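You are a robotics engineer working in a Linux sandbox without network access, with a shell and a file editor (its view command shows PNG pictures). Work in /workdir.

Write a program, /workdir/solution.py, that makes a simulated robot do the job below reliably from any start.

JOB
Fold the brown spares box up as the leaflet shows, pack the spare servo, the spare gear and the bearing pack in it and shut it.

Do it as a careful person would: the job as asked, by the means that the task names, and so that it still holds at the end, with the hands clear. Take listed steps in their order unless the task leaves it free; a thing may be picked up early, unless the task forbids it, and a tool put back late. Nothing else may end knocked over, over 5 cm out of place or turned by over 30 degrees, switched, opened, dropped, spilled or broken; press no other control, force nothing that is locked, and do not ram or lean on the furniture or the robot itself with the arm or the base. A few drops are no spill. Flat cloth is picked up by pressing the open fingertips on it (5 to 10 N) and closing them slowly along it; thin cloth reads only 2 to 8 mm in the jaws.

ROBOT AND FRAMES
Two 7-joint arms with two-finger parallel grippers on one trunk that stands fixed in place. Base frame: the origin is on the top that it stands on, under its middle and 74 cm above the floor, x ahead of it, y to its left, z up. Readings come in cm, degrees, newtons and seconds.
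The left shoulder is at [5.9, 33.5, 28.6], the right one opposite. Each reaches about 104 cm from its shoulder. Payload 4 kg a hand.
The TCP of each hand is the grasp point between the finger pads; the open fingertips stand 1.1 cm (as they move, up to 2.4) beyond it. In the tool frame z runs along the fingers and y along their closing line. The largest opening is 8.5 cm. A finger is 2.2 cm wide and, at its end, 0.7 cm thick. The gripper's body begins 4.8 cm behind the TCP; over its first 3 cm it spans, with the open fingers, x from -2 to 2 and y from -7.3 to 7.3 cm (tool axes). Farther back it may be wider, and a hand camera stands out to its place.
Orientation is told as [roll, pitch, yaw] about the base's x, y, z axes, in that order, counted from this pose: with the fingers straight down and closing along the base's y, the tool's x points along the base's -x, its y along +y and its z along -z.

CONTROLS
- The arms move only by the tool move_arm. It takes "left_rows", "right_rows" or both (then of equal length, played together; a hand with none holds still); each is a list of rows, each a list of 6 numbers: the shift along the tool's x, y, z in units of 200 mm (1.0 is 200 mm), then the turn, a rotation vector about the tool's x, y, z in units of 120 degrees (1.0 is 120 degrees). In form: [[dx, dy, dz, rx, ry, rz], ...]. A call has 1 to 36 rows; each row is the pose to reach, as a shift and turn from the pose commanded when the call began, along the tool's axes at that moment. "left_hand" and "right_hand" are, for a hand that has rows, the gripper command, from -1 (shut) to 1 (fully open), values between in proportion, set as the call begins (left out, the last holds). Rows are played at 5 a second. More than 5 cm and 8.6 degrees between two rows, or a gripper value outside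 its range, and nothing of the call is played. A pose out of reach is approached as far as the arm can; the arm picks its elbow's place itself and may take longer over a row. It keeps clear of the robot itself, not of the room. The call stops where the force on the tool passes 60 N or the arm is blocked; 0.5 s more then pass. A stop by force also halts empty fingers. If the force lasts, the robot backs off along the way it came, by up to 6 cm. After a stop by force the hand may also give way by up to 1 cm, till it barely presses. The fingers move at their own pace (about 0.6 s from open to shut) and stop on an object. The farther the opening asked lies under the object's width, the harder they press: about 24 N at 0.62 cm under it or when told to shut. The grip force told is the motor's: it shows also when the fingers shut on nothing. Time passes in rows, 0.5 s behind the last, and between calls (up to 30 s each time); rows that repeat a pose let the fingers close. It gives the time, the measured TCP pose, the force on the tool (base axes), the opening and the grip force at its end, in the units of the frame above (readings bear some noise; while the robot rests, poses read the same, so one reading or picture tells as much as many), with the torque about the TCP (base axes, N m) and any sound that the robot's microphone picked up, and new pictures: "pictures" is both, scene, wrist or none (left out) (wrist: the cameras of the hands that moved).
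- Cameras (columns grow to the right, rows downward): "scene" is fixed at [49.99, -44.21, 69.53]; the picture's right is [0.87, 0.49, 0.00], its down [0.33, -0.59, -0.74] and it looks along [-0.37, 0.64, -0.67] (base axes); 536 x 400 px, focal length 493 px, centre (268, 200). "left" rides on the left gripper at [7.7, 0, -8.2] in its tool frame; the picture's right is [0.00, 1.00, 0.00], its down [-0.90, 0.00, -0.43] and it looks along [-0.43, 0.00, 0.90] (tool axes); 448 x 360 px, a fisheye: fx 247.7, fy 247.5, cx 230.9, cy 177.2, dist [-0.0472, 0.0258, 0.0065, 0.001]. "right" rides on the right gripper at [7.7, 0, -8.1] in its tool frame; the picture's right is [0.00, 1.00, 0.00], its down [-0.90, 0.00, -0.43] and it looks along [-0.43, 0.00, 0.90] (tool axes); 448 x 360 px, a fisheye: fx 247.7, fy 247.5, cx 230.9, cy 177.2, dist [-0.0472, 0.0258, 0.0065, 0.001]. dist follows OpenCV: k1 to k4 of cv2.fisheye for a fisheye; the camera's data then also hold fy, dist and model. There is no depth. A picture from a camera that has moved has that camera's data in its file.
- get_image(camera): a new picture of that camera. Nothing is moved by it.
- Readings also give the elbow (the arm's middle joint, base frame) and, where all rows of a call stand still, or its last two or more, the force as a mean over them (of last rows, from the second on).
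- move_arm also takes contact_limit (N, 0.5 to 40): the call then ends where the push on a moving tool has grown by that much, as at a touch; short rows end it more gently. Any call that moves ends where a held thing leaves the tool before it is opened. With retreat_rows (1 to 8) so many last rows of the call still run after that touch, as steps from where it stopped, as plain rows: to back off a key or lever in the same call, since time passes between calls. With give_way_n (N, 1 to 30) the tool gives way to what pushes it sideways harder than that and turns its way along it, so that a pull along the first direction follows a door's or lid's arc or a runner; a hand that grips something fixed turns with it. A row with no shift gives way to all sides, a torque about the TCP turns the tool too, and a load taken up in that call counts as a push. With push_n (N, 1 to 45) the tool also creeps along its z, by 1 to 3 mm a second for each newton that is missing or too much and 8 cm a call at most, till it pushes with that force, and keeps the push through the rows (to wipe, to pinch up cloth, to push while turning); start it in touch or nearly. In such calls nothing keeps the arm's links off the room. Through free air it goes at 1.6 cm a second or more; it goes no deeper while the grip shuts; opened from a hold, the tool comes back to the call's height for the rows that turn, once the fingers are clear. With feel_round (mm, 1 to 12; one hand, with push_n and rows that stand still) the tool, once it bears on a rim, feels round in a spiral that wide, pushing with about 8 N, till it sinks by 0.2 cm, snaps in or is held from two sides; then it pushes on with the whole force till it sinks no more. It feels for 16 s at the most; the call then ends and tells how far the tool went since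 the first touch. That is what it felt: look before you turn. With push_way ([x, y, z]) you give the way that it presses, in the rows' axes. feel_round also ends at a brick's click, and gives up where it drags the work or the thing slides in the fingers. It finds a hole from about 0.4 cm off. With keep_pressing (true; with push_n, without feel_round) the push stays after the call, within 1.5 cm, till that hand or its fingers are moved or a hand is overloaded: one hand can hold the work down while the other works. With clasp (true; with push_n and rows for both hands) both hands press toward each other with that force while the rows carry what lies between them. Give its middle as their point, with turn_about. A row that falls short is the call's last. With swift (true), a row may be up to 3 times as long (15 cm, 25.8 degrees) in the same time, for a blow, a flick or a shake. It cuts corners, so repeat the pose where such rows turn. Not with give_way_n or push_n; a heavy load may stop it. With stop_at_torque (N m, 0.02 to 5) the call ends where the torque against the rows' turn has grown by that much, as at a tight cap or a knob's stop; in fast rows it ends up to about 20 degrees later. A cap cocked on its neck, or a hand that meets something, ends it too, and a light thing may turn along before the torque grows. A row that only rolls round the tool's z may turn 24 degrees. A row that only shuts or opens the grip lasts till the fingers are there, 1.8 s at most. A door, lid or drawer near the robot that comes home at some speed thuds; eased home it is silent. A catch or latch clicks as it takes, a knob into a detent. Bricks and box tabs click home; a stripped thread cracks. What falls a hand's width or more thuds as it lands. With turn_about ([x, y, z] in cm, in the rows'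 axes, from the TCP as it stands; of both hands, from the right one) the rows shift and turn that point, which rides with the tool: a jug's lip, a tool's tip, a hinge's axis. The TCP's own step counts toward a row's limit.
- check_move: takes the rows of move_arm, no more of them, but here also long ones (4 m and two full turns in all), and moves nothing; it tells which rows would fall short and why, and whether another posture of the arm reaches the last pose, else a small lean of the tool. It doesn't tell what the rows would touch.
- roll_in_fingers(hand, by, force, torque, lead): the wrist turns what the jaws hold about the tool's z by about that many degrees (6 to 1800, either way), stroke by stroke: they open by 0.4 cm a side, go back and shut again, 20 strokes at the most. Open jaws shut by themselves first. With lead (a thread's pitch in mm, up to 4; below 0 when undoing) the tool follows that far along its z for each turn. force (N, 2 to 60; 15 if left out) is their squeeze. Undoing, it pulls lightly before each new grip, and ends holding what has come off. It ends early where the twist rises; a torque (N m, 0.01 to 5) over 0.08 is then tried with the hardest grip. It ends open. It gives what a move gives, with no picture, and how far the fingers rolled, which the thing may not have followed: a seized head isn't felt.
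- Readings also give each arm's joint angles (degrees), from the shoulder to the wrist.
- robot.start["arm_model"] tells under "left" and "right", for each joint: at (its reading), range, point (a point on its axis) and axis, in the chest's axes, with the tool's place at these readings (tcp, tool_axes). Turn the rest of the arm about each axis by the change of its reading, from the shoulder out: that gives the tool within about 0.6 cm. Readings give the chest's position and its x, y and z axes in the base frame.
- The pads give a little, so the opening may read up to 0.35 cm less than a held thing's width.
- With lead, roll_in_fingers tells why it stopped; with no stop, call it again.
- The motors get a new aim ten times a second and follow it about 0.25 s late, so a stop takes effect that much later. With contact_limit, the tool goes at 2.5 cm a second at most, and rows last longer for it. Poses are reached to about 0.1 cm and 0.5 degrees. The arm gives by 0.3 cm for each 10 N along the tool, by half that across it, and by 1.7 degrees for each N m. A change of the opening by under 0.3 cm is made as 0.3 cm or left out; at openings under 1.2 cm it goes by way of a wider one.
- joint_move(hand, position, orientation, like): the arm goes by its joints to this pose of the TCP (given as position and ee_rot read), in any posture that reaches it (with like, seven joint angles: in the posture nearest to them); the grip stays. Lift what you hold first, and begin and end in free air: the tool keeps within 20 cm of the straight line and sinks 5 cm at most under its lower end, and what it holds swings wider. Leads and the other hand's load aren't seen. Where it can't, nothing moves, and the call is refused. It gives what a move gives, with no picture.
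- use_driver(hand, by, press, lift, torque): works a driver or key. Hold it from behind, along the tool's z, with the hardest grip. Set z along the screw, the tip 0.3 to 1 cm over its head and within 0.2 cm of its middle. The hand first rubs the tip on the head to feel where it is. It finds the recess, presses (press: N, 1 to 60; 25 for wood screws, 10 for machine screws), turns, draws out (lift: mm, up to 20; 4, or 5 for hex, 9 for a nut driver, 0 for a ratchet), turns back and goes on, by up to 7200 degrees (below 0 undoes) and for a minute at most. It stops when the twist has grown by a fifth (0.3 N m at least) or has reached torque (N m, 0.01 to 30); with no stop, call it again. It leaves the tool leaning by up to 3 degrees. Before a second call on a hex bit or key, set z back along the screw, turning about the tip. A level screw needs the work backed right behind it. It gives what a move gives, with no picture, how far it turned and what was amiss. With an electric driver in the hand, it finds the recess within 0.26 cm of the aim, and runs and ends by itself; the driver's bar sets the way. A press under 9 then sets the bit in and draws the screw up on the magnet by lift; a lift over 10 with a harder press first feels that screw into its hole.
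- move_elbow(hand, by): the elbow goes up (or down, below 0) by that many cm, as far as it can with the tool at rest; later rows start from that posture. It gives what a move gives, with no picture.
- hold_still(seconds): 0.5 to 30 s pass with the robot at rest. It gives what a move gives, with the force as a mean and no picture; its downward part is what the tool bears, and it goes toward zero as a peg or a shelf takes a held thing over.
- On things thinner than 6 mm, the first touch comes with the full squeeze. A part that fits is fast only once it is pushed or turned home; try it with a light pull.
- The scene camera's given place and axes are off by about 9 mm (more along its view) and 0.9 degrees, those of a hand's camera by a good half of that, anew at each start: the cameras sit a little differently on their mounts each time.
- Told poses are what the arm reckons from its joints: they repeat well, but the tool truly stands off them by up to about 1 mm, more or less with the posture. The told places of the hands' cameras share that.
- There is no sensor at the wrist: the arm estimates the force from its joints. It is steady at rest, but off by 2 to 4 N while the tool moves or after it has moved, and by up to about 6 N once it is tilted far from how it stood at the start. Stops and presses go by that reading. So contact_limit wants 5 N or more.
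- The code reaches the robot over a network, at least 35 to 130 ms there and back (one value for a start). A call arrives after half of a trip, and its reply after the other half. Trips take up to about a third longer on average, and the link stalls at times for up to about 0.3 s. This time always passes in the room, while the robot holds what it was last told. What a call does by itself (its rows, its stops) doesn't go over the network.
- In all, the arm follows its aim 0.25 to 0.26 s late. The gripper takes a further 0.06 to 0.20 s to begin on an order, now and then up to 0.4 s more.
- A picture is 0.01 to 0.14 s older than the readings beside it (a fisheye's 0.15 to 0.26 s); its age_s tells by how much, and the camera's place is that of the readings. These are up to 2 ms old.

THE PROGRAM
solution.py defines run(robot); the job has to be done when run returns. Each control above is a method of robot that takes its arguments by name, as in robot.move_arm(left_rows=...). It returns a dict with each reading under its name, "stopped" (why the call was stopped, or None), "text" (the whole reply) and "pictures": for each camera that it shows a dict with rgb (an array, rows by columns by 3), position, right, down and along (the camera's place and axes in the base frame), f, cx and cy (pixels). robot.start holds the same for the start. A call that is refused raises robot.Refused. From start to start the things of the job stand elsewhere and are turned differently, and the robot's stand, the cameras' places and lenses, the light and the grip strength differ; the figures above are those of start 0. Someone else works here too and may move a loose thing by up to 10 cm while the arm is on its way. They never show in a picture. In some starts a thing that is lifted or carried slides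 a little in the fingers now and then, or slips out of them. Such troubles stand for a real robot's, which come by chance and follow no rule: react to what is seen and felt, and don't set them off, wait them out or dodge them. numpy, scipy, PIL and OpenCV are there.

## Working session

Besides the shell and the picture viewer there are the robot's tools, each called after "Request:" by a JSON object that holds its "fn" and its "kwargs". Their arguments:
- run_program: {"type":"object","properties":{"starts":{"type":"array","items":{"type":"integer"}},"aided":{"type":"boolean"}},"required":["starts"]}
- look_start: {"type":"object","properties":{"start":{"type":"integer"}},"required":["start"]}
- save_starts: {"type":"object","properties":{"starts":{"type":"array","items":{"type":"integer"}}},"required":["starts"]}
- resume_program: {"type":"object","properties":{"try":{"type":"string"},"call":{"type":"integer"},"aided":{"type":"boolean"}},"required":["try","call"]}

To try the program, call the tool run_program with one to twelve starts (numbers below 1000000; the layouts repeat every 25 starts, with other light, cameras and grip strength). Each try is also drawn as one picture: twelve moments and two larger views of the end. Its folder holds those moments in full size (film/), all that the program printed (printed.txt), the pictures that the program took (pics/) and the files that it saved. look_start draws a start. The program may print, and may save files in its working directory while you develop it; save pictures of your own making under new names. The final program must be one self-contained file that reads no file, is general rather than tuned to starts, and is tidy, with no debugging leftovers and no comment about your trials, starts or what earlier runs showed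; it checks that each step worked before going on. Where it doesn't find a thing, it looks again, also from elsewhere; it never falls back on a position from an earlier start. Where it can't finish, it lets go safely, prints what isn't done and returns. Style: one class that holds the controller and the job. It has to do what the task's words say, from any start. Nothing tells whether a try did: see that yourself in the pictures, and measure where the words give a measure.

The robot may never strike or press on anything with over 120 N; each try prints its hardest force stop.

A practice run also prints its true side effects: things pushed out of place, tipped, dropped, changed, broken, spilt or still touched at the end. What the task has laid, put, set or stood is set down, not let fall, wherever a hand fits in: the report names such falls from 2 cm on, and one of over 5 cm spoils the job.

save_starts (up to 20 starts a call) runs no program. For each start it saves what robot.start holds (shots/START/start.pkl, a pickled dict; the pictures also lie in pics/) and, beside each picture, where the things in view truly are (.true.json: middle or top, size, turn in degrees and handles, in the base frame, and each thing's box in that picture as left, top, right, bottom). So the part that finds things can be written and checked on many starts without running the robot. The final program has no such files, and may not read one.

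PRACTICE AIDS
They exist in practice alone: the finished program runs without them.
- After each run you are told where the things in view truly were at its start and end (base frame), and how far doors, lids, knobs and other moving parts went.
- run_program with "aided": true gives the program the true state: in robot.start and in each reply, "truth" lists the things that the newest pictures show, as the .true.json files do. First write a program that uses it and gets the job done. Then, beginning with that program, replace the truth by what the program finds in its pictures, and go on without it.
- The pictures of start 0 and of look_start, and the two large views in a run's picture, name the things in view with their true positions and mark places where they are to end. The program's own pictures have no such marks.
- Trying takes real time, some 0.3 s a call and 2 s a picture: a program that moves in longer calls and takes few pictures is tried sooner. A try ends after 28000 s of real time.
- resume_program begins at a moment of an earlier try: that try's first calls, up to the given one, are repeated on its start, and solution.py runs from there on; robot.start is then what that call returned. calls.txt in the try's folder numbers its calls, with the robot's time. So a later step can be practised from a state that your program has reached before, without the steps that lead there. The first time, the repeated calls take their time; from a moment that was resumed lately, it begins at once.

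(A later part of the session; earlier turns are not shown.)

```bash
cd /workdir && rm -rf my/src_138 && cp -r src my/src_138 && cat src/*.py > solution.py && python -m py_compile solution.py && cat src/a_geom.py src/b_moves.py
```

```text
"""Fold the spares box, pack the servo, the gear and the bearing pack in it, and shut it.

Lengths are in cm, angles in degrees, forces in newtons.  The box frame has its origin under the
middle of the box's floor, x toward the right side wall, y toward the lid and z up.
"""
from types import SimpleNamespace

import cv2
import numpy as np
from scipy.ndimage import map_coordinates
from scipy.optimize import least_squares
from scipy.spatial.distance import cdist
from scipy.spatial.transform import Rotation

HANDS = ("left", "right")
CAMERAS = (*HANDS, "scene")
OTHER = {"left": "right", "right": "left"}
X, Y, Z = np.eye(3)

# ------------------------------------------------------------------------------------ the robot
TOOL_DOWN = np.diag([-1.0, 1.0, -1.0])
SHOULDER = {"left": np.array([6.0, 33.0, 28.58]), "right": np.array([6.0, -33.0, 28.58])}
UPPER_ARM, FOREARM, WRIST = 42.08, 31.43, 30.95
# The arm is planned with its elbow upright, which leaves six joints.
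JOINT_LOW = np.array([-150.0, -40.0, 8.0, -130.0, 10.0, -165.0])
JOINT_HIGH = np.array([150.0, 120.0, 143.0, 130.0, 114.0, 165.0])
JOINT_LEVER = np.array([0.8, 0.9, 0.7, 0.4, 0.5, 0.25])    # about how far a degree of each moves the hand
JOINT_SIGN = {"left": np.array([-1, 1, 1, 1, 1, 1]), "right": np.array([1, 1, 1, -1, 1, -1])}
STRAIGHT_WRIST = 40.0                       # a wrist bent less than this makes the elbow drift aside
TIP = 2.38                                  # shut fingertips, beyond the TCP
LENS = 7.7                                  # how far the hand camera stands out along the tool's x
# The fixed parts of the robot, as capsules: one end, the other end, radius.
POSTS = [((6, 33, 0), (6, 33, 29), 5.2), ((6, -33, 0), (6, -33, 29), 5.2), ((0, 0, 0), (0, 0, 3), 5.3),
         ((-7, 0, 9.5), (5.5, 0, 9.5), 3.0), ((0, 0, 10), (-13, 0, 80), 2.0)]
FINGER_BALLS = 4                            # how many of an arm's balls are its fingers
HAND_MARGIN = (5.0, 2.5)                    # what the two arms should keep apart, and must

# How far a camera may sit off its told place and axes.
MOUNT_ERROR = {"scene": [0.7, 0.7, 1.2, 0.7, 0.7, 0.7], "left": [0.35] * 6, "right": [0.35] * 6}
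EASEL_SLOPE = 0.57                          # how far the leaflet leans back for each cm of height
TABLE_COLOUR = np.array([83.0, 128.0, 117.0])
# The level of the table top, in cells of 1 cm.
GROUND = np.stack(np.meshgrid(np.arange(-70.0, 110.0), np.arange(-110.0, 110.0), [0.0], indexing="ij"), -1)[:, :, 0]

# ------------------------------------------------------------------------------------ the items
# patch: length, width and heights of the coloured part; grips: azimuth of the jaws -> width between
# them; slot: its place on the box's floor.
ITEMS = {"spare servo": SimpleNamespace(patch=(3.6, 2.2, [2.0]), grips={90: 3.7}, slot=(-4.7, -1.5)),
         "spare gear": SimpleNamespace(patch=(5.0, 5.0, [0.0, 1.2]), grips=dict.fromkeys(range(0, 180, 30), 5.0),
                                       slot=(0.0, 3.2)),
         "bearing pack": SimpleNamespace(patch=(5.6, 4.0, [0.0, 2.1]), grips={90: 4.0, 0: 5.6}, slot=(4.7, -1.5))}
SERVO_OUTLINE = [(2.0, -1.85), (2.7, 0.8), (2.7, 1.05), (2.0, 1.85)]      # its right half, with the mounting tab
DARK_LEVELS = np.geomspace(70.0, 480.0, 13)     # the brightnesses at which a servo's bare side is looked for
ITEM_RADIUS, ITEM_HEIGHT = 3.4, 2.0
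TOP_LEAD = 2.5                              # how far along its way the drawing of an item is first checked
JAW_ROOM = 2.5                              # how much wider than an item the jaws come down on it

# -------------------------------------------------------------------------------------- the box
CARD = 0.3
FREE_FLOOR = np.array([[-8.6, -6.0], [8.6, -6.0], [8.6, 7.2], [-8.6, 7.2]])     # clear of the lid's wings and flap
BRACE = np.array([0.0, 0.31, -0.951])       # the way to press on the front wall's top


def _mirrored(outline):
    return outline + [(-x, y) for x, y in outline[::-1]]


def _panels():
    """The flat blank: name -> (parent, a point of the crease, outward direction, outline).

    The floor's angle is that by which the whole box is tipped back over the floor's rear edge.
    """
    panels = {
        "floor": (None, (0, 7.65), -Y, _mirrored([(9.65, -7.65), (9.65, 7.65)])),
        "front wall": ("floor", (0, -7.65), -Y, _mirrored([(9.8, -12.46), (9.8, -7.65)])),
        "wall top": ("front wall", (0, -12.46), -Y, _mirrored([(9.8, -13.09), (9.8, -12.46)])),
        "inner wall": ("wall top", (0, -13.09), -Y, _mirrored([(9.1, -17.7), (9.45, -13.09)])),
        "back wall": ("floor", (0, 7.65), Y, _mirrored([(9.8, 7.65), (9.8, 12.47)])),
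        "lid": ("back wall", (0, 12.47), Y, _mirrored([(9.35, 12.47), (9.35, 26.79)])),
        "lid flap": ("lid", (0, 26.79), Y, _mirrored([(8.8, 26.79), (7.65, 30.7)])),
    }
    for side, s in (("right", 1), ("left", -1)):
        for name, parent, crease, outward, outline in (
                ("side", "floor", (9.65, 0), s * X, [(9.65, -7.33), (14.45, -7.33), (14.45, 7.33), (9.65, 7.33)]),
                ("front ear", side + " side", (12, -7.33), -Y,
                 [(10, -13.3), (13.3, -13.3), (14.3, -11.4), (14.3, -7.33), (10, -7.33)]),
                ("back ear", side + " side", (12, 7.33), Y,
                 [(10, 7.33), (14.3, 7.33), (14.3, 10.8), (13.4, 12.85), (10, 12.85)]),
                ("lid wing", "lid", (9.2, 20), s * X,
                 [(9.2, 13.0), (10.8, 13.4), (12.1, 14.4), (12.95, 15.7), (13.25, 17.3), (13.25, 24.5), (9.2, 26.0)])):
            panels[f"{side} {name}"] = (parent, (s * crease[0], crease[1]), outward,
                                        [(s * x, y) for x, y in outline[::s]])
    return panels


PANELS = _panels()

# The steps of the folding, each named after its crease; those of one stage go in any order.
STAGES = [["right side", "left side"], ["right front ear", "left front ear", "right back ear", "left back ear"],
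          ["inner wall"], ["front wall"], ["wall top"], ["lid flap"], ["back wall"],
          ["right lid wing", "left lid wing"], ["lid"]]
# The angles to which the card springs back after each step.
OUTCOME = {**{name: {name: 85.0} for name in STAGES[0]}, **{name: {name: 93.0} for name in STAGES[1]},
           "inner wall": {"inner wall": 68.0}, "front wall": {"front wall": 50.0, "inner wall": 35.0},
           "wall top": dict.fromkeys(["front wall", "wall top", "inner wall", *STAGES[0], *STAGES[1][:2]], 90.0),
           "right lid wing": {"right lid wing": 93.0}, "left lid wing": {"left lid wing": 93.0},
           "lid flap": {"lid flap": 46.0}, "back wall": {"back wall": 39.0, "lid": 0.0},
           "lid": dict.fromkeys(["back wall", "lid", "lid flap", *STAGES[1][2:]], 90.0)}
# Those of an inner wall that has been rolled over, but whose tabs have not caught.
UNLATCHED = {"front wall": 52.0, "wall top": 39.0, "inner wall": 72.0}
# Those of the box when its raised lid has been laid flat again, which tips it back.
TIPPED = {"floor": 37.0, "back wall": 37.0, "lid": 0.0}
# A step has worked if these creases stay at these angles or more.
ENOUGH = {**{name: {name: 74.0} for name in STAGES[0]}, **{name: {name: 82.0} for name in STAGES[1]},
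          "inner wall": {"inner wall": 52.0}, "front wall": {"front wall": 35.0, "inner wall": 10.0},
          "wall top": {"front wall": 78.0, "right side": 70.0, "left side": 70.0},
          "right lid wing": {"right lid wing": 80.0}, "left lid wing": {"left lid wing": 80.0},
          "lid flap": {"lid flap": 28.0}, "back wall": {"back wall": 24.0, "lid": -10.0},
          "lid": {"back wall": 80.0, "lid": 82.0}}
# The steps whose outcome the cameras hardly see from where the hands stand after them.
HARD_TO_SEE = ("back wall", "right lid wing", "left lid wing")
# Where along the blank these steps need the table under it.
SUPPORT = {"inner wall": -15.0, "right lid wing": 25.0, "left lid wing": 25.0, "lid flap": 25.0, "back wall": 22.0}
FAIR_COST = 8.0                             # a step that costs less is worth doing without moving the box
EDGE_GAP = 1.3                              # how far from a panel's edge the fingers come down
# Panels that are lifted by their edge: where on the crease, their width, and how far they are overbent.
CREASES = {"right side": ((9.65, 0.0), 4.8, 141.0), "left side": ((-9.65, 0.0), 4.8, 141.0),
           "inner wall": ((0.0, -13.09), 4.61, 130.0), "lid flap": ((0.0, 26.79), 3.91, 100.0),
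           "right lid wing": ((9.2, 21.0), 4.05, 159.0), "left lid wing": ((-9.2, 21.0), 4.05, 159.0)}


# ------------------------------------------------------------------------------------- geometry
def unit(v):
    v = np.asarray(v, float)
    return v / np.maximum(np.linalg.norm(v, axis=-1, keepdims=True), 1e-12)


def wrap(angle):
    return (angle + 180.0) % 360.0 - 180.0


def heading(azimuth):
    a = np.radians(azimuth)
    return np.stack([np.cos(a), np.sin(a), np.zeros_like(a)], -1)


def azimuth_of(v):
    return np.degrees(np.arctan2(v[..., 1], v[..., 0]))


def dot(a, b):
    return np.einsum("...i,...i", a, b)


def spin(axis, angle):
    """Rotation matrices about unit axes; both arguments broadcast."""
    vector = np.asarray(axis, float) * np.radians(np.asarray(angle, float))[..., None]
    return Rotation.from_rotvec(vector.reshape(-1, 3)).as_matrix().reshape(vector.shape[:-1] + (3, 3))


def tool_turn(camera, tilt=0.0, lean=0.0):
    """Fingers down, the camera toward one azimuth, the wrist leaning by tilt toward another."""
    return spin(heading(np.asarray(lean) + 90.0), tilt) @ spin(Z, np.asarray(camera) + 180.0) @ TOOL_DOWN


def to_world(pose, points):
    """A thing's own points in the base frame; its pose is (x, y, yaw).  Both arguments broadcast."""
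    (x0, y0, yaw), (x, y, z) = (np.moveaxis(np.asarray(v, float), -1, 0) for v in (pose, points))
    cos, sin = np.cos(np.radians(yaw)), np.sin(np.radians(yaw))
    return np.stack(np.broadcast_arrays(x0 + cos * x - sin * y, y0 + sin * x + cos * y, z), -1)


def to_local(pose, points):
    return (np.asarray(points, float) - [pose[0], pose[1], 0.0]) @ spin(Z, pose[2])


def fold(angles):
    """Each panel's (rotation, shift) from the flat blank into the box frame."""
    placed = {}
    for name, (parent, crease, outward, _) in PANELS.items():
        rot, shift = placed.get(parent, (np.eye(3), np.zeros(3)))
        a = np.radians(angles.get(name, 0.0))
        turn = (np.eye(3) + np.sin(a) * (np.outer(Z, outward) - np.outer(outward, Z))
                + (np.cos(a) - 1) * (np.outer(Z, Z) + np.outer(outward, outward)))
        pivot = np.array([*crease, CARD / 2])
        placed[name] = (rot @ turn, rot @ (pivot - turn @ pivot) + shift)
    return placed


def on_panel(angles, name, x, y, z=CARD / 2):
    """Where a point of the flat blank lies in the box frame."""
    rot, shift = fold(angles)[name]
    return rot @ [x, y, z] + shift


def card_distance(points, angles):
    """Distance from box-frame points to the nearest panel that stands off the table."""
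    best = np.full(points.shape[:-1], 99.0)
    for name, (rot, shift) in fold(angles).items():
        outline = np.array(PANELS[name][3])
        if (outline @ rot[2, :2] + shift[2]).max() > 1.0:
            low, high = np.append(outline.min(0), 0.0), np.append(outline.max(0), CARD)
            flat = (points - shift) @ rot
            best = np.minimum(best, np.linalg.norm(flat - np.clip(flat, low, high), axis=-1))
    return best


def segment_distance(points, a, b):
    a, b = np.asarray(a, float), np.asarray(b, float)
    t = np.clip((points - a) @ (b - a) / ((b - a) @ (b - a)), 0.0, 1.0)
    return np.linalg.norm(points - a - t[..., None] * (b - a), axis=-1)


def arm_joints(hand, position, turn):
    """Inverse kinematics; broadcasts over poses."""
    d = position - WRIST * turn[..., 2] - SHOULDER[hand]
    span = np.sqrt(dot(d, d))
    lift = np.arccos(np.clip((UPPER_ARM ** 2 + span ** 2 - FOREARM ** 2) / (2 * UPPER_ARM * span), -1, 1))
    bend = np.arccos(np.clip((span ** 2 - UPPER_ARM ** 2 - FOREARM ** 2) / (2 * UPPER_ARM * FOREARM), -1, 1))
    swing, pitch = np.arctan2(d[..., 1], d[..., 0]), np.arccos(d[..., 2] / span) - lift
    out = heading(np.degrees(swing))
    side = out[..., [1, 0, 2]] * [-1, 1, 0]
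    sin, cos = np.sin(pitch + bend)[..., None], np.cos(pitch + bend)[..., None]
    forearm, under = sin * out + cos * Z, cos * out - sin * Z
    x, y, z = np.moveaxis(turn, -1, 0)
    return np.degrees(np.stack([swing, pitch, bend, np.arctan2(dot(side, z), dot(under, z)),
                                np.arccos(np.clip(dot(forearm, z), -1, 1)),
                                np.arctan2(-dot(forearm, y), dot(forearm, x))], -1))


def elbow_place(hand, joints):
    pitch = np.radians(joints[..., 1:2])
    return SHOULDER[hand] + UPPER_ARM * (heading(joints[..., 0]) * np.sin(pitch) + Z * np.cos(pitch))


def arm_pose(hand, joints):
    """Forward kinematics; broadcasts over joint sets."""
    forearm = spin(Z, joints[..., 0]) @ spin(Y, joints[..., 1] + joints[..., 2])
    turn = forearm @ spin(Z, joints[..., 3]) @ spin(Y, joints[..., 4]) @ spin(Z, joints[..., 5] + 180.0)
    return elbow_place(hand, joints) + FOREARM * forearm[..., 2] + WRIST * turn[..., 2], turn


def joint_room(joints):
    return np.minimum(joints - JOINT_LOW, JOINT_HIGH - joints).min(-1)


def joint_line(a, b):
    """Joint sets from a to b, close enough together to check the way by."""
    return np.linspace(a, b, int(np.abs(b - a) @ JOINT_LEVER / 1.5) + 2)


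def tip_length(opening):
    """How far the fingertips stand beyond the TCP."""
    return float(np.interp(opening, [0, 2.1, 4.2, 6.4, 8.5], [TIP, 2.40, 2.21, 1.79, 1.07]))


def hand_balls(position, turn, opening=0.0):
    """The hand as balls, fingers first: centres and radii."""
    half, tip, part = opening / 2, tip_length(opening), opening / 8.5
    pairs = [(half + 0.3, tip - 1.1, 1.1), (half + 0.3, tip - 2.9, 1.15), (half + 1.4, tip - 4.9, 1.5),
             (3.2 + 3.2 * part, -4.0 - 1.6 * part, 1.5), (5.0 + 1.4 * part, -5.9 - 2.2 * part, 1.6),
             (1.0 + 1.6 * part, -5.2, 1.9), (2.0, -7.6, 2.7)]
    balls = [(0, s * y, z, r) for y, z, r in pairs for s in (1, -1)]
    balls += [(-4, 0, -10, 2.6), (8.3, 0, -9.8, 2.2), (5.3, 0, -11.5, 1.3),
              (6.3, 2.8, -15.2, 2.3), (6.3, -2.8, -15.2, 2.3), (6.3, 0, -15.2, 2.3),
              (0, 0, -12, 4.1), (0, 0, -15.5, 4.1), (0, 0, -19, 4.1), (0, 0, -23, 4.3), (0, 0, -27, 4.7),
              (0, 0, -WRIST, 5.5)]
    balls = np.array(balls, float)
    return position[..., None, :] + balls[:, :3] @ np.swapaxes(turn, -1, -2), balls[:, 3]


def arm_balls(hand, position, turn, opening=0.0, elbow=None):
    """The hand, the forearm and the upper arm as balls."""
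    centres, radii = hand_balls(position, turn, opening)
    if elbow is None:
        elbow = elbow_place(hand, arm_joints(hand, position, turn))
    wrist, elbow = centres[..., -1:, :], elbow[..., None, :]
    fore = wrist + np.linspace(0.2, 1, 5)[:, None] * (elbow - wrist)
< truncated lines 279-404 >
...e] * outward + up[:, None] * Z
    states = [{**angles, name: a} for a in [0, 0, *swing]]
    if "wing" in name:                          # the hand waits aside till the other one has laid the lid flat
        tips[0] += 1.5 * outward + 4.0 * Z
        states[1:] = [{**state, **TIPPED} for state in states[1:]]
    return make_stroke(turns, on_tips(turns, tips), states, 0.15 * tilts)


def ear_stroke(angles, name):
    """Sweep an ear inward with the shut fingers, low down and near its end.

    The wrist leans only away from the crease: else the fingers would bear on the ear's top edge,
    and the side wall would fold in its stead.
    """
    side, end = (1 if name.startswith("right") else -1), PANELS[name][2]
    turns, tilts = leanings(range(0, 360, 45), [0, 15, 28], [azimuth_of(end)])
    hinge = np.array([9.75 * side, 7.33 * end[1], 1.0])
    swing = np.array([-40, -40, -25, *np.arange(-10.0, 155.0, 10.0), 158])
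    places = []
    for a in np.radians(swing):
        along, normal = end * np.cos(a) - side * X * np.sin(a), end * np.sin(a) + side * X * np.cos(a)
        offset = finger_reach(turns, normal) + CARD / 2
        places.append(hinge + 4.2 * along + offset[:, None] * normal)
    places = on_tips(turns, np.stack(places, 1))
    places[:, 0] -= 5.5 * turns[..., 2]
    return make_stroke(turns, places, [{**angles, name: max(a, 0)} for a in swing], 0.15 * tilts)


def front_wall_stroke(angles):
    """Pinch the creased inner wall, keep it upright, and swing the front wall up by it."""
    turns, tilts = leanings([0, 180], [0, 12, 24], [0, 180])
    swing = np.array([0, *np.arange(0.0, 91.0, 6.0)])
    tips = [0.0, -7.65, 1.7] + 5.44 * spin(-X, swing) @ -Y
    tips[0] += 5.5 * Z
    states = [angles] * 2 + [{**angles, "front wall": a, "inner wall": 90 - a} for a in swing[2:]]
    return make_stroke(turns, on_tips(turns, tips), states, 0.1 * tilts, openings=[7.0] * 2 + [0.0] * (len(swing) - 2))


def roll_path(angles):
    """Push the front wall up and roll the inner wall over the ears: the fingertips' places, and the creases.

    The first six places bring the front wall up: by the inner wall where that stands upright, and by
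    friction on the ridge where it has been rolled over before.
    """
    states = [{**angles, "front wall": a} for a in np.linspace(min(angles["front wall"], 80.0), 90.0, 4)]
    if angles.get("wall top", 0.0) + angles["inner wall"] < 75:
        tips = [on_panel(state, "inner wall", 0.0, -16.2, 0.0) - 1.1 * Y for state in states]
        lead = np.array([[0.0, -2.0, 4.5], [0.0, -2.0, 0.6]])
        roll = [(-5.0, 6.8, 3, 65), (-3.0, 5.4, 6, 85), (-2.8, 4.3, 8, 95), (-3.0, 3.3, 15, 105), (-3.6, 2.6, 25, 112)]
    else:
        tips = [on_panel(state, "wall top", 0.0, -13.09, 0.0) - [0.0, 0.4, 0.3] for state in states]
        lead = np.array([[0.0, -2.0, 5.0], [0.0, -1.2, 0.2]])
        roll = [(-5.3, 5.0, 40, 85), (-4.6, 4.2, 40, 92), (-4.2, 3.3, 40, 100)]
    tips, states = [*(tips[0] + lead), *tips], [angles, angles, *states]
    for y, z, top, inner in roll + [(-4.5, 2.2, 40, 116), (-5.2, 2.1, 50, 118), (-5.9, 2.1, 56, 120)]:
        if z < tips[5][2]:
            tips.append(np.array([0.0, y, z]))
            states.append({**states[5], "wall top": top, "inner wall": inner})
    return np.array(tips), states


def roll_stroke(angles):
    tips, states = roll_path(angles)
    turns, tilts = leanings([90, -90], [0, 12, 24], [0, 180])
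    return make_stroke(turns, on_tips(turns, tips), states, 0.12 * tilts, samples=[0, 0, 1, 5, 7, 9, 11, 13],
                       presses=True)


def raise_stroke(angles):
    """Push on the lid's creased flap with the shut fingers: friction swings the back wall up."""
    swing = np.array([0, 0, 0, *np.arange(4.0, 105.0, 4.0)])
    lid = np.interp(swing, [0, 12, 40], [0.0, 7.0, 14.0])
    flap = np.interp(swing, [0, 8, 40], [88.0, 85.0, 68.0])
    states = [{**angles, "back wall": s - a, "lid": a, "lid flap": b} for s, a, b in zip(swing, lid, flap)]
    tips = np.array([on_panel(state, "lid flap", 0.0, 28.4, 0.0) for state in states]) + 1.1 * Y
    tips[:2] += [[0.0, 4.0, 5.0], [0.0, 4.0, 0.0]]
    states[:2] = [angles, angles]
    turns, tilts = leanings([90, -90], [0, 12, 24], [0, 180])
    return make_stroke(turns, on_tips(turns, tips), states, 0.1 * tilts)


def shut_strokes(angles):
    """Shut the lid with two hands, point for point in step; `phases` names each point's part.

    The rear hand pushes the lid over while the front hand braces the front wall.  The front hand then
    takes the lid by its flap, the rear hand goes behind the back wall as a stop, and the front hand
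    tucks the flap in and presses the lid home.
    """
    def state(lid, flap):
        return {**angles, "back wall": 90.0, "lid": lid, "lid flap": flap}

    def behind(creases):
        if creases["back wall"] + creases["lid"] < 90:
            return on_panel(creases, "lid", 0.0, 26.94, 0.0) - 2.9 * Z
        return on_panel(creases, "lid", 0.0, 24.0, 0.0)

    def on_flap(lid, flap):
        return on_panel(state(lid, flap), "lid flap", 0.0, 28.9, 0.0)

    def add(phase, creases, rear=None, front=None, tilt=None):
        """Add a point, at which all that is left out stays as it was."""
        point = [phase, creases, rear, front, tilt]
        line.append([line[-1][n] if part is None else part for n, part in enumerate(point)])

    line, brace = [], np.array([0.0, -7.9, 5.1])
    start = behind({**angles, "back wall": angles["back wall"] - 17})
    add("hover", angles, start + 6 * Z, brace - 6 * BRACE, 28.0)
    add("brace", angles, front=brace)
    add("push", angles, rear=start)
    for swing in np.linspace(angles["back wall"] + angles["lid"], 151.0, 24):
        pushed = {**angles, "back wall": min(swing - 10.0, 90.0), "lid": max(swing - 90.0, 10.0)}
        add("push", pushed, rear=behind(pushed))
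    held, slid = state(57.0, angles["lid flap"]), behind(pushed) + [0, 2.6, -1.5]
    add("push", held, rear=slid)
    for point in (brace + [0, -1, 1.5], brace + [0, -3.5, 3.5]):
        add("unbrace", held, front=point)
    for point in (brace + [0, -4, 8.5], on_flap(60, 44) + [0, -2, 2.5]):
        add("reach", held, front=point, tilt=20.0)
    for lid, flap in ((60, 44), (62, 55), (64, 64)):
        add("take", state(lid, flap), front=on_flap(lid, flap))
    for point in (slid + [0, 2, 3], [0, 10, 12], [0, 9, 3.8], [0, 7.75, 3.8]):
        add("stop", state(64, 64), rear=point)
    for lid, flap, tilt in ((64, 70, 20), (65, 80, 20), (66, 90, 20), (68, 100, 20), (69, 108, 20), (72, 110, 20),
                            (75, 110, 18), (77, 106, 13), (78.5, 103, 8), (79.7, 100, 6)):
        add("tuck", state(lid, flap), front=on_flap(lid, flap), tilt=tilt)
    tucked, last = state(79.0, 95.0), line[-1][3]
    add("leave", tucked, front=last + [0, -1.2, 0.1])
    for point in (last + [0, -3, 1.2], [0, -9, 11], [0, -3, 11], [0, -3, 8.5]):
        add("over", tucked, front=point, tilt=20.0)
    add("press", state(90.0, 90.0), front=[0, -3, 5.3])
    phases, states, rear, front, front_tilts = zip(*line)
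    phases = np.array(phases)
    samples = [0, 1, 2, 12, 20, *np.flatnonzero(phases[1:] != phases[:-1])[2:], -1]

    turns, tilts = leanings([90, -90], [0, 15, 27], [0, 180, 90])
    edge = 1.1 * np.sign(turns[..., 1:2, 0]) * turns[..., 0]
    rear = make_stroke(turns, np.array(rear) + (edge - TIP * turns[..., 2])[:, None], states, 0.08 * tilts,
                       samples=samples, touching=FINGER_BALLS + 8)
    turns, tilts = leanings([90, -90], [0, 15, 27], [0, 180])
    turns = spin(X, front_tilts) @ turns[:, None]
    braced = np.isin(phases, ["hover", "brace", "push", "unbrace"])
    edge = np.where(braced[:, None], 0.0, 1.1) * np.sign(turns[..., 1:2, 0]) * turns[..., 0]
    front = make_stroke(turns, np.array(front) - edge - TIP * turns[..., 2], states, 0.08 * tilts,
                        samples=samples, presses=True)
    rear.phases = phases
    return rear, front


def step_strokes(name):
    """The strokes of the working and of the holding hand for a step, clear of all that is folded by then."""
    angles = {}
    for stage in STAGES[:1 + next(n for n, stage in enumerate(STAGES) if name in stage)]:
        for other in stage:
            angles.update(OUTCOME[other] if other != name else {})
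    if name == "lid":
        return shut_strokes(angles)
    if "wing" in name:
        work, spots = crease_stroke(angles, name), [(-x * PANELS[name][2][0], y) for x in (2.5, 5.5) for y in (17, 20)]
    elif name in CREASES:
        work = crease_stroke(angles, name)
        middle = np.array([0.0, 21.0 if "lid" in name else 0.0])
        spots = middle - np.array([[0, 0], [4.5, 0], [3, 3], [3, -3]]) @ [PANELS[name][2][:2], PANELS[name][2][1::-1]]
    elif "ear" in name:
        work, spots = ear_stroke(angles, name), [(x, y) for x in (-4, 4) for y in (-3, 3, 10)]
    elif name == "back wall":
        work, spots = raise_stroke(angles), [(0, 0), (0, -2), (-3, 0), (3, 0)]
    elif name == "front wall":
        work, spots = front_wall_stroke(angles), [(0, 0), (0, 4), (-4, 3), (4, 3)]
    else:
        work, spots = roll_stroke(angles), [(0, 2.5), (0, 4.5), (-3, 4), (3, 4)]
    return work, hold_stroke([work.states[j] for j in work.samples[2:]], spots)


def make_step(name):
    """A step's two strokes, with what each pair of their variants costs for the hands being close."""
    work, hold = step_strokes(name)
    beside = np.array(hold.samples)[np.minimum(np.arange(len(work.samples)), len(hold.samples) - 1)]
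    holding = hand_balls(hold.places[:, beside], hold.turns[:, beside])
    gaps = [ball_gap(hand_balls(places[work.samples], turns[work.samples], work.openings.max()), holding).min(-1)
            for places, turns in zip(work.places, work.turns)]
    crowding = shortfall(np.array(gaps), *HAND_MARGIN)
    support = [[x, SUPPORT[name], 0.0] for x in (-6.0, 6.0) if name in SUPPORT]
    righting = righting_stroke(work.states[-1]) if "wing" in name else None
    return SimpleNamespace(work=work, hold=hold, beside=beside, crowding=crowding, support=support, righting=righting,
                           least=(work.cost[:, None] + hold.cost + crowding).min())


def remaining(stages, done):
    """The stages without the steps that are done."""
    return [rest for rest in ([name for name in stage if name not in done] for stage in stages) if rest]


def raised_sides(angles):
    """The signs of x at which a side wall is up."""
    return [s for s, name in ((1, "right side"), (-1, "left side")) if angles.get(name, 0.0) > 70]


def is_tipped(angles):
    """Whether the box lies tipped back on its lid."""
    return angles.get("floor", 0.0) > TIPPED["floor"] / 2


def is_covered(angles):
    """Whether the lid hangs over the box, so that no wall can be pinched."""
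    return angles.get("back wall", 0.0) + angles.get("lid", 0.0) > 120.0


def nudge_stroke(length):
    """Slide an item along its x by a length: push it from behind, if need be off its middle, or draw it by its top.

    The variants that draw it are marked `on_top`.  They are planned from TOP_LEAD along their way, since
    the fingers have room over an item even where that lies against a wall.
    """
    turns, tilts = leanings(range(0, 360, 45), [0, 20, 35], range(0, 360, 45))
    behind = np.array([[-4.7, 0.0, 6.0], [-4.7, 0.0, 0.4], [-3.0, 0.0, 0.4], [length - 3.0, 0.0, 0.4]])
    on_top = np.array([[TOP_LEAD, 0, 6.0], [TOP_LEAD, 0, 0], [4.5, 0, 0], [length, 0, 0]]) + [0.5, 0.0, ITEM_HEIGHT]
    paths = ((behind, 0.0), (behind - 1.5 * Y, 4.5), (behind + 1.5 * Y, 4.5), (on_top, 2.0))
    places = np.concatenate([on_tips(turns, tips) for tips, _ in paths])
    cost = np.concatenate([0.003 * tilts ** 2 + toll for _, toll in paths])
    stroke = make_stroke(np.tile(turns, (len(paths), 1, 1)), places, [{}] * 4, cost, samples=[0, 1, 2, 3])
    stroke.on_top = np.repeat([tips is on_top for tips, _ in paths], len(turns))
    return stroke


def tow_stroke(angles):
    """Take hold of the box to slide it: pinch a side wall that is up, or else press on the flat floor."""
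    sides = raised_sides(angles)
    if not sides:
        turns, tilts = leanings(range(0, 360, 45), [0, 20, 35], range(0, 360, 45))
        tips = np.array([[0.0, 6.0, 5.0 + CARD], [0.0, 6.0, CARD]])
        return make_stroke(turns, on_tips(turns, tips), [{}] * 2, 0.003 * tilts ** 2, samples=[0, 1])
    turns, tilts = leanings([90, -90], [0, 20, 35], [90, -90])
    spots = [np.array([[9.7 * s, y, 8.0], [9.7 * s, y, 2.6]]) for s in sides for y in (-3, 0, 3)]
    return make_stroke(np.tile(turns, (len(spots), 1, 1)), np.concatenate([on_tips(turns, tips) for tips in spots]),
                       [angles] * 2, np.tile(0.05 * tilts, len(spots)), openings=3.5, samples=[0, 1])


def righting_stroke(angles):
    """Pinch a side wall of the box that is tipped back, and turn the box down on its floor again."""
    slopes = angles["floor"] * np.array([1.0, *np.linspace(1.0, 0.02, 7)])
    states = [{**angles, "floor": slope} for slope in slopes]
    turns, tilts = leanings([90, -90], [0, 12, 24, 36], [-90])
    turns = spin(-X, slopes) @ turns[:, None]
    ways = [np.array([on_panel(state, "floor", x, y, 2.8) for state in states]) for x in (-9.7, 9.7) for y in (-2, 2)]
    places = [way - np.array([TIP + 6.0, *[TIP] * 7])[:, None] * turns[..., 2] for way in ways]
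    return make_stroke(np.tile(turns, (len(ways), 1, 1, 1)), np.concatenate(places), states,
                       np.tile(0.05 * np.abs(tilts - 18), len(ways)), openings=3.5, samples=[0, 1, 4, 7])


def grasp_stroke(name):
    """Come down on an item with the jaws about level, in the item's own frame; `widths` are the jaws' on it."""
    turns, places, cost, widths = [], [], [], []
    for azimuth, width in ITEMS[name].grips.items():
        cameras = [azimuth + 90, azimuth - 90]
        level, tilts = leanings(cameras, [0, 15, 28, 40], cameras)
        for slant in (0.0,) if name == "spare gear" else (0.0, -12.0, 12.0):
            height = 0.35 + width / 2 * np.sin(np.radians(abs(slant)))
            turns.append(spin(heading(cameras[0]), slant) @ level)
            places.append(on_tips(turns[-1], np.array([[7.5], [height]]) * Z, tip_length(width)))
            cost.append(0.003 * tilts ** 2 + 0.03 * slant ** 2 + 0.5 * width - 1.5)
            widths += [width] * len(level)
    stroke = make_stroke(np.concatenate(turns), np.concatenate(places), [{}] * 2, np.concatenate(cost),
                         openings=max(widths) + JAW_ROOM, samples=[0, 1])
    stroke.widths = np.array(widths)
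    return stroke


def view_stroke(height):
    """Hold the hand camera over a spot."""
    turns, tilts = leanings(range(0, 360, 30), [0, 25], range(0, 360, 60))
    places = height * Z - 0.65 * LENS * turns[..., 0] * [1, 1, 0] - 0.7 * height * turns[..., 2] * [1, 1, 0]
    return make_stroke(turns, places[:, None], [{}], 0.06 * tilts, samples=[0])
```

```bash
cd /workdir && cat src/f_job.py src/g_end.py
```

```text
    # ----------------------------------------------------------------------------- moving things
    @staticmethod
    def has_moved(before, after, size=11.5, slack=2.0):
        """Whether two poses of a thing differ by over slack; a turn counts by what it does at a distance of size."""
        return np.abs(wrap(after - before)) @ [1.0, 1.0, np.radians(size)] > slack

    def tow(self, entry):
        """Slide the box one leg nearer to where an entry of the plan wants it."""
        stroke = tow_stroke(self.angles)
        pinch = bool(raised_sides(self.angles))
        goal = entry.pose if pinch else np.append(entry.pose[:2], self.pose[2])
        vias = [leg.poses[-1] for leg in entry.legs[:-1] if self.has_moved(self.pose, leg.poses[-1])]
        entry.legs = self.tow_legs(self.pose, goal, self.angles, stroke, vias)
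        if entry.legs is None:
            self.make_plan()
            return
        self.clear_items()
        hand, index, poses = entry.legs[0].hand, entry.legs[0].index, entry.legs[0].poses
        places = to_world(poses, stroke.places[index, 1])
        turns = spin(Z, poses[:, 2]) @ stroke.turns[index, 1]
        self.make_room(hand, places, turns)
        self.go(hand, to_world(self.pose, stroke.places[index, 0]), turns[0], opening=stroke.openings[0])
        stayed = self.look()
        if self.has_moved(poses[0], self.pose):
            return
        (over, down), (turn, _) = self.placed(self.pose, stroke, index)
        if not stayed:
            self.make_room(hand, places, turns)
            self.go(hand, over, turn, opening=stroke.openings[0])
        if pinch:
            self.follow(hand, [over], turn)
            self.follow(hand, [down], contact_limit=12.0)
            self.grip(hand, 0.0)
            if 0.12 < self.opening(hand) < 0.8:
                self.follow(hand, places[1:], turns[1:], step=1.5)
                self.pose = self.pose_held(hand, stroke, index)
            self.release(hand, stroke.openings[0])
        else:
            way = np.append(poses[-1, :2] - self.pose[:2], 0.0)
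            way *= min(1.0, 13.0 / np.linalg.norm(way))
            slip = 0.3 * way
            self.follow(hand, [over - slip / 2], turn)
            self.drag(hand, down - slip / 2, way + slip)
            self.pose = self.pose + way
        self.look()

    def stand_up(self):
        """Bring the box, which lies tipped back on its lid, down on its floor."""
        stroke = righting_stroke(self.angles)
        costs = np.array([self.reach_costs(hand, self.pose, stroke)[0] for hand in HANDS])
        if costs.min() == np.inf:
            raise Unfinished("the box lies tipped back where no arm can stand it up")
        side, index = np.unravel_index(np.argmin(costs), costs.shape)
        hand, (places, turns) = HANDS[side], self.placed(self.pose, stroke, index)
        self.make_room(hand, places, turns)
        self.go(hand, places[0], turns[0], opening=stroke.openings[0])
        self.follow(hand, places[1:2], contact_limit=12.0)
        self.grip(hand, 0.0)
        if 0.12 < self.opening(hand) < 0.8:
            self.follow(hand, places[2:], turns[2:], step=0.5)
        self.release(hand, stroke.openings[0])

    def drag(self, hand, place, way, force=12.0, clearance=0.7):
        """Come down from a clearance, press on the flat blank or an item, and slide it along the table."""
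        self.follow(hand, [place + clearance * Z])
        self.touch(hand, -(clearance + 1.0) * Z)
        shifts = np.linspace(0.0 * way, way, int(np.linalg.norm(way) / 0.65) + 2)
        self.push(hand, force, -Z, [*np.zeros((5, 3)), *shifts, way])
        self.let_go(hand)

    def nudge(self, name, length=7.0):
        """Slide an item that no arm can grasp to where one can.  Returns False if that cannot be done either."""
        stroke, start = nudge_stroke(length), self.items[name]
        if min(self.grasp_costs(hand, name, start[None]).min() for hand in HANDS) < np.inf:
            return False
        ways = np.arange(0.0, 360.0, 15.0)
        frames, goals = start * [1, 1, 0] + ways[:, None] * Z, start + length * heading(ways)
        path = np.linspace(start, goals, 5, axis=1)[:, 2:] * [1, 1, 0] + ITEM_HEIGHT * Z
        room = np.minimum(self.room_distance(path), inside(self.table, path)).min(-1) - ITEM_RADIUS
        room = np.minimum(room, self.loose_gap((path, np.array([ITEM_RADIUS])), besides=name))
        tolls = np.min([self.grasp_costs(hand, name, goals).min(-1) for hand in HANDS], 0)
        tolls = np.minimum(tolls, 30.0) + shortfall(room, 3.0, -2.0)
        fingers = hand_balls(to_world(frames[:, None], stroke.places[:, 1]),
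                             spin(Z, ways)[:, None] @ stroke.turns[:, 1])
        tolls = tolls[:, None] + shortfall(self.loose_gap(fingers, besides=name), 1.2, -0.4)
        costs = np.array([self.reach_costs(hand, frames, stroke) for hand in HANDS]) + tolls
        if costs.min() == np.inf:
            return False
        side, way, index = np.unravel_index(np.argmin(costs), costs.shape)
        hand, ahead, (places, turns) = HANDS[side], heading(ways[way]), self.placed(frames[way], stroke, index)
        if self.hover(name, hand, places[0], turns[0], 0.0):
            places += (self.items[name] - start) * [1, 1, 0]
            if stroke.on_top[index]:
                self.drag(hand, places[1] - TOP_LEAD * ahead, length * ahead, force=8.0, clearance=4.0)
            else:
                self.follow(hand, places, contact_limit=10.0)
                self.shift(hand, 7.0 * Z - ahead)
            self.find_again(name)
        return True

    def find_again(self, name, cameras=CAMERAS):
        """Bring an item's pose up to date.  Returns whether the arms could stay where they are for that."""
        seen = self.see_item(name, self.views_of(self.shoot(cameras)), sought=True)
        if not seen:
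            self.seek_item(name)
        return seen

    def hover(self, name, hand, position, turn, opening):
        """Take a hand over an item and look at it closely.  Returns whether it lies where it was thought to."""
        before = self.items[name]
        self.go(hand, position, turn, opening)
        stayed = self.find_again(name, [hand])
        if self.has_moved(before, self.items[name], 5.0, slack=5.0 if name in self.tumbled else 2.0):
            return False
        if not stayed:
            self.go(hand, position, turn, opening)
        return True

    def pose_held(self, hand, stroke, index):
        """The box's pose, from that of the hand that pinches it."""
        position, turn = self.measured(hand)
        yaw = azimuth_of((turn @ stroke.turns[index, 1].T)[:, 0])
        return np.append((position - to_world([0, 0, yaw], stroke.places[index, 1]))[:2], yaw)

    def release(self, hand, opening):
        """Open the fingers and rise."""
        for _ in range(2):
            self.grip(hand, opening)
        self.shift(hand, 7.0 * Z)

    def carry(self, name, goals, tolls, height=0.0):
        """Pick an item up and set it down at the best of some poses.  Returns False if no arm can."""
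        stroke = self.grasps[name]
        choice = self.choose_grasp(name, goals, tolls, height)
        if choice is None:
            return False
        hand, index, goal = choice
        width = stroke.widths[index]
        (over, down), (turn, _) = self.placed(self.items[name], stroke, index)
        (above, set_down), (end_turn, _) = self.placed(goal, stroke, index)
        self.make_room(hand, np.array([over, down, above, set_down]), np.array([turn, turn, end_turn, end_turn]))
        if not self.hover(name, hand, over, turn, width + JAW_ROOM):
            return True
        (over, down), (turn, _) = self.placed(self.items[name], stroke, index)
        self.follow(hand, [over, down + 3.0 * Z], turn)
        self.touch(hand, -3.0 * Z, limit=10.0, step=0.5)
        self.grip(hand, 0.0)
        self.loads[hand] = name

        def holding():
            return 1.2 < self.opening(hand) < width + JAW_ROOM - 0.4

        if holding() and not self.shift(hand, over - down):
            try:
                self.go(hand, above + height * Z, end_turn)
            except Unfinished:
                if holding():
                    raise
        if holding():
            self.follow(hand, [self.position[hand] * [1, 1, 0] + (set_down[2] + height + 2.5) * Z])
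        if holding():
            self.touch(hand, -2.6 * Z, limit=8.0, step=0.3)
        self.slipped = self.slipped - {name} if holding() else self.slipped | {name}
        self.tumbled |= self.slipped
        self.items[name] = goal + (self.position[hand] - set_down) * [1, 1, 0]
        self.release(hand, max(self.opening(hand), width) + 1.4)
        self.loads[hand] = None
        if name in self.slipped:
            self.find_again(name)
        else:
            self.see_item(name, self.views_of(self.shoot()))
        return True

    def clear_items(self):
        """Move the items that lie where the box or the hands will have to go."""
        for name in ITEMS:
            for _ in range(5):
                if name in self.packed or self.in_the_way(self.items[name][None])[0] <= 0:
                    break
                spots = self.free_spots(name)
                tolls = 0.1 * np.linalg.norm(spots[:, :2] - self.items[name][:2], axis=-1)
                if not (self.carry(name, spots, tolls) or self.nudge(name)):
                    break

    def pack(self, name):
        """Put an item on its place in the box; one that has slipped in or would block the lid is set down anew."""
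        yaws = self.pose[2] + np.arange(0.0, 360.0, 30.0)
        goals = to_world(self.pose, [*ITEMS[name].slot, 0.0]) + yaws[:, None] * Z
        for _ in range(10):
            if self.floor_room(name, self.items[name])[0] > 0.0 and name not in self.slipped:
                break
            if not self.carry(name, goals, shortfall(self.floor_room(name, goals), 1.5, 0.0), CARD):
                spots = self.free_spots(name)
                reach = np.max([self.grasp_costs(hand, name, spots).min(-1) for hand in HANDS], 0)
                if not (self.carry(name, spots, reach) or self.nudge(name)):
                    self.seek_item(name)
        if self.floor_room(name, self.items[name])[0] < -1.5:
            raise Unfinished(f"the {name} could not be packed")
        self.packed.append(name)

    # ---------------------------------------------------------------------------------- folding
    def reach_station(self):
        """Get the box to where the next step can be done.  Returns the working hand and both variants."""
        for _ in range(14):
            if is_tipped(self.angles):
                self.stand_up()
                self.look()
                continue
            self.clear_items()
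            entry = self.plan[0]
            cost, *choice = self.assign(self.pose, entry.name)
            cost += self.step_room(self.pose, entry.name, self.angles)[0]
            off = np.linalg.norm(self.pose[:2] - entry.pose[:2])
            if cost < np.inf if is_covered(self.angles) else cost < max(entry.cost + 2.5, FAIR_COST) and off < 3.0:
                entry.legs = []
                return choice
            if off < 0.7 and (abs(wrap(self.pose[2] - entry.pose[2])) < 2.0 or not raised_sides(self.angles)):
                self.make_plan()
            else:
                self.tow(entry)
        raise Unfinished("the box could not be moved to where the arms reach it")

    def bring_hands(self, hand, i, k):
        """Bring both hands over their places for the next step.  Returns whether they got there."""
        step = self.steps[self.plan[0].name]
        moves = [(arm, *(part[0] for part in self.placed(self.pose, stroke, index)), stroke.openings[0])
                 for arm, stroke, index in ((OTHER[hand], step.hold, k), (hand, step.work, i))]
        if self.arm_gap(*moves[0]) < 2.0:
            moves.reverse()
        try:
            self.go(*moves[0])
            self.travel(*moves[1])
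        except Unfinished:
            for arm in HANDS:
                self.park(arm)
            return False
        return True

    def engage(self):
        """Get the box and both hands ready for the next step.  Returns the working hand and both variants."""
        for _ in range(4):
            choice = self.reach_station()
            if self.bring_hands(*choice):
                before, stayed = self.pose, self.look()
                if not self.has_moved(before, self.pose) and (stayed or self.bring_hands(*choice)):
                    return choice
        raise Unfinished("the hands could not be brought to the box")

    def overbend(self, hand, seconds):
        """Make up for the arm's give at the end of a swing, and stay there while the crease sets."""
        goal = self.position[hand]
        for _ in range(2):
            lag = goal - self.measured(hand)[0]
            if np.linalg.norm(lag) > 0.12 and np.linalg.norm(self.force(hand)) < 20.0:
                self.shift(hand, lag * min(1.0, 0.7 / np.linalg.norm(lag)))
        self.wait(seconds)

    def feel_edge(self, hand, place, outward, force):
        """Slide the fingers along the table until they bear on a flat panel's edge.  Returns whether they do."""
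        self.follow(hand, [place - 0.15 * Z], step=0.25)
        rest, way = self.force(hand) @ outward, EDGE_GAP - 0.3
        while (place - self.measured(hand)[0]) @ outward < EDGE_GAP + 1.5:
            if self.shift(hand, -way * outward, step=0.2):
                break
            missing = force - (self.force(hand) @ outward - rest)
            if missing < 1.0:
                return True
            way = np.clip(0.035 * missing, 0.12, 0.4)
        return False

    def swing_panel(self, name, hand, places, attempt):
        """Crease a panel or an ear, then let it spring back under the fingers.  Returns whether all felt right."""
        swing = np.array([state[name] for state in self.steps[name].work.states])
        outward = spin(Z, self.pose[2]) @ PANELS[name][2]
        if self.follow(hand, [places[1] + 0.8 * Z * (name in CREASES)], contact_limit=12.0):
            return False
        flat = name in CREASES and self.angles.get(name, 0.0) < 12.0
        felt = flat and self.feel_edge(hand, places[1], outward, 14.0 + 2.0 * min(attempt, 3))
        if felt:
            places = places + ((self.measured(hand)[0] - places[1]) @ outward + EDGE_GAP) * outward
            places += np.outer(np.interp(swing, [20, 70], [1.0, 0.0]), self.position[hand] - places[2])
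            stopped = self.follow(hand, places[3:12], step=0.2) or self.follow(hand, places[12:])
        else:
            stopped = self.follow(hand, places[1:])
        if stopped and np.linalg.norm(self.position[hand] - places[-1]) > 2.0:
            return False
        self.overbend(hand, {"inner wall": 3.0, "lid flap": 0.5}.get(name, 15.0))
        self.follow(hand, places[swing > 0.4 * swing[-1]][::-2])
        self.shift(hand, (1.5 * outward if name in CREASES else 0.0) + 0.5 * Z)
        return felt or not flat

    def raise_front_wall(self, hand, places):
        """Swing the front wall up by the inner wall.  Returns whether the fingers had hold of that."""
        if self.follow(hand, places[1:2], contact_limit=12.0):
            return False
        self.grip(hand, 0.0)
        pinched = self.opening(hand) > 0.12
        if pinched:
            self.follow(hand, places[2:])
            self.wait(5.0)
            self.follow(hand, places[-1:-8:-1])
        for _ in range(2):
            self.grip(hand, 4.0)
        return pinched

    def rub_down(self, hand, lean):
        """Keep the fingers flat against the inner wall and draw it down, by friction and by the step above the pads."""
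        frame = spin(Z, self.pose[2])
        for _ in range(36):
            _, squeeze, press = self.force(hand) @ frame
            position, turn = self.measured(hand)
            _, y, z = to_local(self.pose, position + TIP * turn[:, 2])
            if press > (38.0 if self.clicked else 42.0) or z < 0.9 or y < -7.6:
                return
            skew = np.clip(0.7 * (np.degrees(-turn[:, 2] @ frame[:, 1]) - lean), -1.0, 1.0)
            step = [0.0, np.clip(0.04 * (squeeze - 21.0), -0.3, 0.1), -0.28 * (squeeze > 17.0 or press > 8.0)]
            if self.shift(hand, frame @ step, turns=spin(frame @ X, skew) @ self.turn[hand], step=0.11):
                return

    def roll_over(self, hand, places):
        """Push the front wall up and take the fingers down inside it.  Returns whether they got there.

        The inner wall may land on the ears' tips; it slides off as the fingers go on toward the front.
        """
        if self.follow(hand, places[:2]) or self.follow(hand, places[2:6], step=0.5, contact_limit=20.0):
            return False
        for x, y, z in places[6:]:
            lowest = self.position[hand][2] - (48.0 - self.force(hand)[2]) / 28.0
            self.follow(hand, [(x, y, max(z, lowest))], step=0.15)
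        self.angles["inner wall"] = max(self.angles["inner wall"], 55.0)
        return self.measured(hand)[0][2] < places[-1, 2] + 1.5

    def level_ridge(self, hand, place):
        """Press down the strip that joins the front wall to the latched inner wall, so that it lies level."""
        self.follow(hand, [np.append(spot[:2], 6.5 + TIP) for spot in (self.position[hand], place)])
        if self.touch(hand, -2.0 * Z):
            self.push(hand, 44.0, -Z, np.zeros((24, 3)))
        self.let_go(hand, rise=1.0)

    def latch_inner_wall(self, hand):
        """Roll the inner wall over the ears and rub it down.  Returns whether its tabs clicked home."""
        frame, turn = spin(Z, self.pose[2]), self.turn[hand]
        places = to_world(self.pose, on_tips((frame.T @ turn)[None], roll_path(self.angles)[0])[0])
        self.clicked = False
        if self.roll_over(hand, places):
            self.angles.update(UNLATCHED)
            for lean in (0.0, 1.0, -0.7):
                self.rub_down(hand, lean)
                if self.clicked:
                    break
                self.shift(hand, (places[-1] - self.position[hand]) * Z, step=0.2)
            at_wall = self.measured(hand)[0]
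            self.follow(hand, [at_wall + 0.3 * Z], step=0.3)
            self.follow(hand, [self.position[hand] + frame @ [0.0, 1.5, 0.3]], turn, step=0.5)
            if self.clicked:
                self.level_ridge(hand, at_wall - frame @ Y)
        return self.clicked

    def raise_back_wall(self, hand, places):
        """Swing the back wall up with the lid.  Returns whether the hand went all the way."""
        stopped = self.follow(hand, places[1:3], step=1.0) or self.follow(hand, places[3:])
        if not stopped:
            self.wait(15.0)
            self.follow(hand, places[:12:-1])
        self.shift(hand, spin(Z, self.pose[2]) @ [0.0, 3.0, 3.0])
        return not stopped

    def shut_lid(self, rear, paths, attempt):
        """Shut the lid with both hands.  Returns whether its flap went in and it went down."""
        front, phases, frame = OTHER[rear], self.steps["lid"].work.phases, spin(Z, self.pose[2])

        def part(hand, phase, step, **options):
            places, turns = paths[hand]
            return self.follow(hand, places[phases == phase] + drift, turns[phases == phase], step=step, **options)

        drift = self.take_hold(front, paths[front][0][1], frame @ BRACE, 35.0)
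        if drift is None:
            self.let_go(front, -frame @ BRACE)
            return False
        self.pose = self.pose + drift
        part(rear, "push", 2.0)
        self.let_go(front, -frame @ BRACE, 0.2)
        part(front, "unbrace", 2.0)
        part(front, "reach", 4.0)
        part(front, "take", 0.5)
        part(rear, "stop", 3.0)
        tucked = not part(front, "tuck", 0.3, contact_limit=18.0)
        part(front, "leave", 0.15)
        part(front, "over", 2.0)
        shut = tucked and not part(front, "press", 0.2, contact_limit=38.0 if attempt else 20.0)
        if shut:
            self.wait(15.0)
        self.shift(front, 3.0 * Z, step=0.3)
        self.shift(rear, frame @ [0.0, 2.0, 0.0], step=0.3)
        self.shift(front, 7.0 * Z)
        self.shift(rear, 10.0 * Z)
        return shut

    def fold_held(self, name, hand, paths, attempt):
        """Fold with one hand while the other holds the box down.  Returns whether the stroke went through."""
        for arm, (places, turns) in paths.items():
            self.follow(arm, places[:1], turns[:1])
        holder, spots = OTHER[hand], paths[OTHER[hand]][0]
        way_down = spots[spots[:, 2] > spots[-1, 2] + 2.0]
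        self.follow(holder, way_down, step=1.0)
        drift = self.take_hold(holder, spots[-1], -Z, 45.0 if name == "wall top" else 38.0)
        through = False
        if drift is not None:
            self.pose, places = self.pose + drift, paths[hand][0] + drift
            if name == "front wall":
                through = self.raise_front_wall(hand, places)
            elif name == "wall top":
                through = self.latch_inner_wall(hand)
            elif name == "back wall":
                through = self.raise_back_wall(hand, places)
            else:
                through = self.swing_panel(name, hand, places, attempt)
            height = max(self.position[hand][2] + 4.0, places[0, 2], 9.5)
            self.follow(hand, [np.append(place[:2], height) for place in (self.position[hand], places[0])])
        self.let_go(holder, rise=0.5)
        self.follow(holder, [*way_down[::-1], way_down[0] + 2.0 * Z], step=1.0)
        return through

    def fold_next(self, attempt):
        """Try the next step of the plan once.  Returns its name and whether it worked."""
        hand, i, k = self.engage()
        name = self.plan[0].name
        step = self.steps[name]
        paths = {hand: self.placed(self.pose, step.work, i), OTHER[hand]: self.placed(self.pose, step.hold, k)}
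        step.work.cost[i] += 1.5                # another try had better go about it differently
        step.hold.cost[k] += 1.0
        if name == "lid":                       # a lid that is just ajar is felt better than it is seen
            through = self.shut_lid(hand, paths, attempt)
            return name, self.check_step(name, through) and through
        through = self.fold_held(name, hand, paths, attempt)
        if "wing" in name:                      # the box has been tipped back, and may have stayed so
            self.angles.update(TIPPED)
        return name, self.check_step(name, through)

    def check_step(self, name, through):
        """See whether a step has worked; look again closely unless its stroke went through and it clearly has."""
        def enough():
            return all(self.angles[crease] >= least for crease, least in ENOUGH[name].items())

        before = self.angles
        self.look(name, through)
        if name in HARD_TO_SEE or not (through and enough()):
            likely, shots = through or enough(), self.close_shots(name)
            self.angles = before
            self.look(name, likely, shots)
        if enough():
            self.angles.update({crease: angle for crease, angle in OUTCOME[name].items() if crease not in ENOUGH[name]})
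        return enough()

    # ---------------------------------------------------------------------------------- the job
    def do_job(self):
        """Look round, plan, and work through the plan."""
        self.survey()
        self.make_plan()
        self.reach_station()
        self.study_blank()
        self.do_steps()

    def do_steps(self):
        """Fold step by step, trying each up to six times, and pack the items before the lid is shut."""
        attempt = 0
        while self.plan:
            if self.plan[0].name == "lid":
                self.reach_station()
                for name in ITEMS:
                    if name not in self.packed:
                        self.pack(name)
            name, worked = self.fold_next(attempt)
            attempt = 0 if worked else attempt + 1
            if worked:
                self.done.append(self.plan.pop(0).name)
            elif attempt == 6:
                raise Unfinished(f"the {name} did not stay folded")
        for hand in HANDS:
            self.park(hand)

    def withdraw(self):
        """Set down what is carried, let go of the card, and lift the hands off."""
        for hand in HANDS:
            self.resync(hand)
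            if self.loads[hand]:
                self.touch(hand, (1.5 - self.position[hand][2]) * Z, limit=8.0, step=0.5)
            if self.loads[hand] or 0.12 < self.opening(hand) < 0.8:
                self.grip(hand, min(self.opening(hand) + 1.5, 8.5))
        for hand in sorted(HANDS, key=lambda hand: -self.position[hand][2]):
            self.shift(hand, max(18.0 - self.position[hand][2], 0.0) * Z, contact_limit=15.0)

    def run(self):
        try:
            self.do_job()
        except Exception as trouble:            # whatever stops the job, the hands must let go safely
            unfolded = [f"fold the {name}" for stage in remaining(STAGES, self.done) for name in stage]
            unpacked = [f"pack the {name}" for name in ITEMS if name not in self.packed]
            print(f"Stopped: {trouble}.  Not done: {', '.join(unfolded + unpacked) or 'clear the hands'}.")
            self.withdraw()
        else:
            print("The box is folded, packed and shut.")


def run(robot):
    BoxPacker(robot).run()
```

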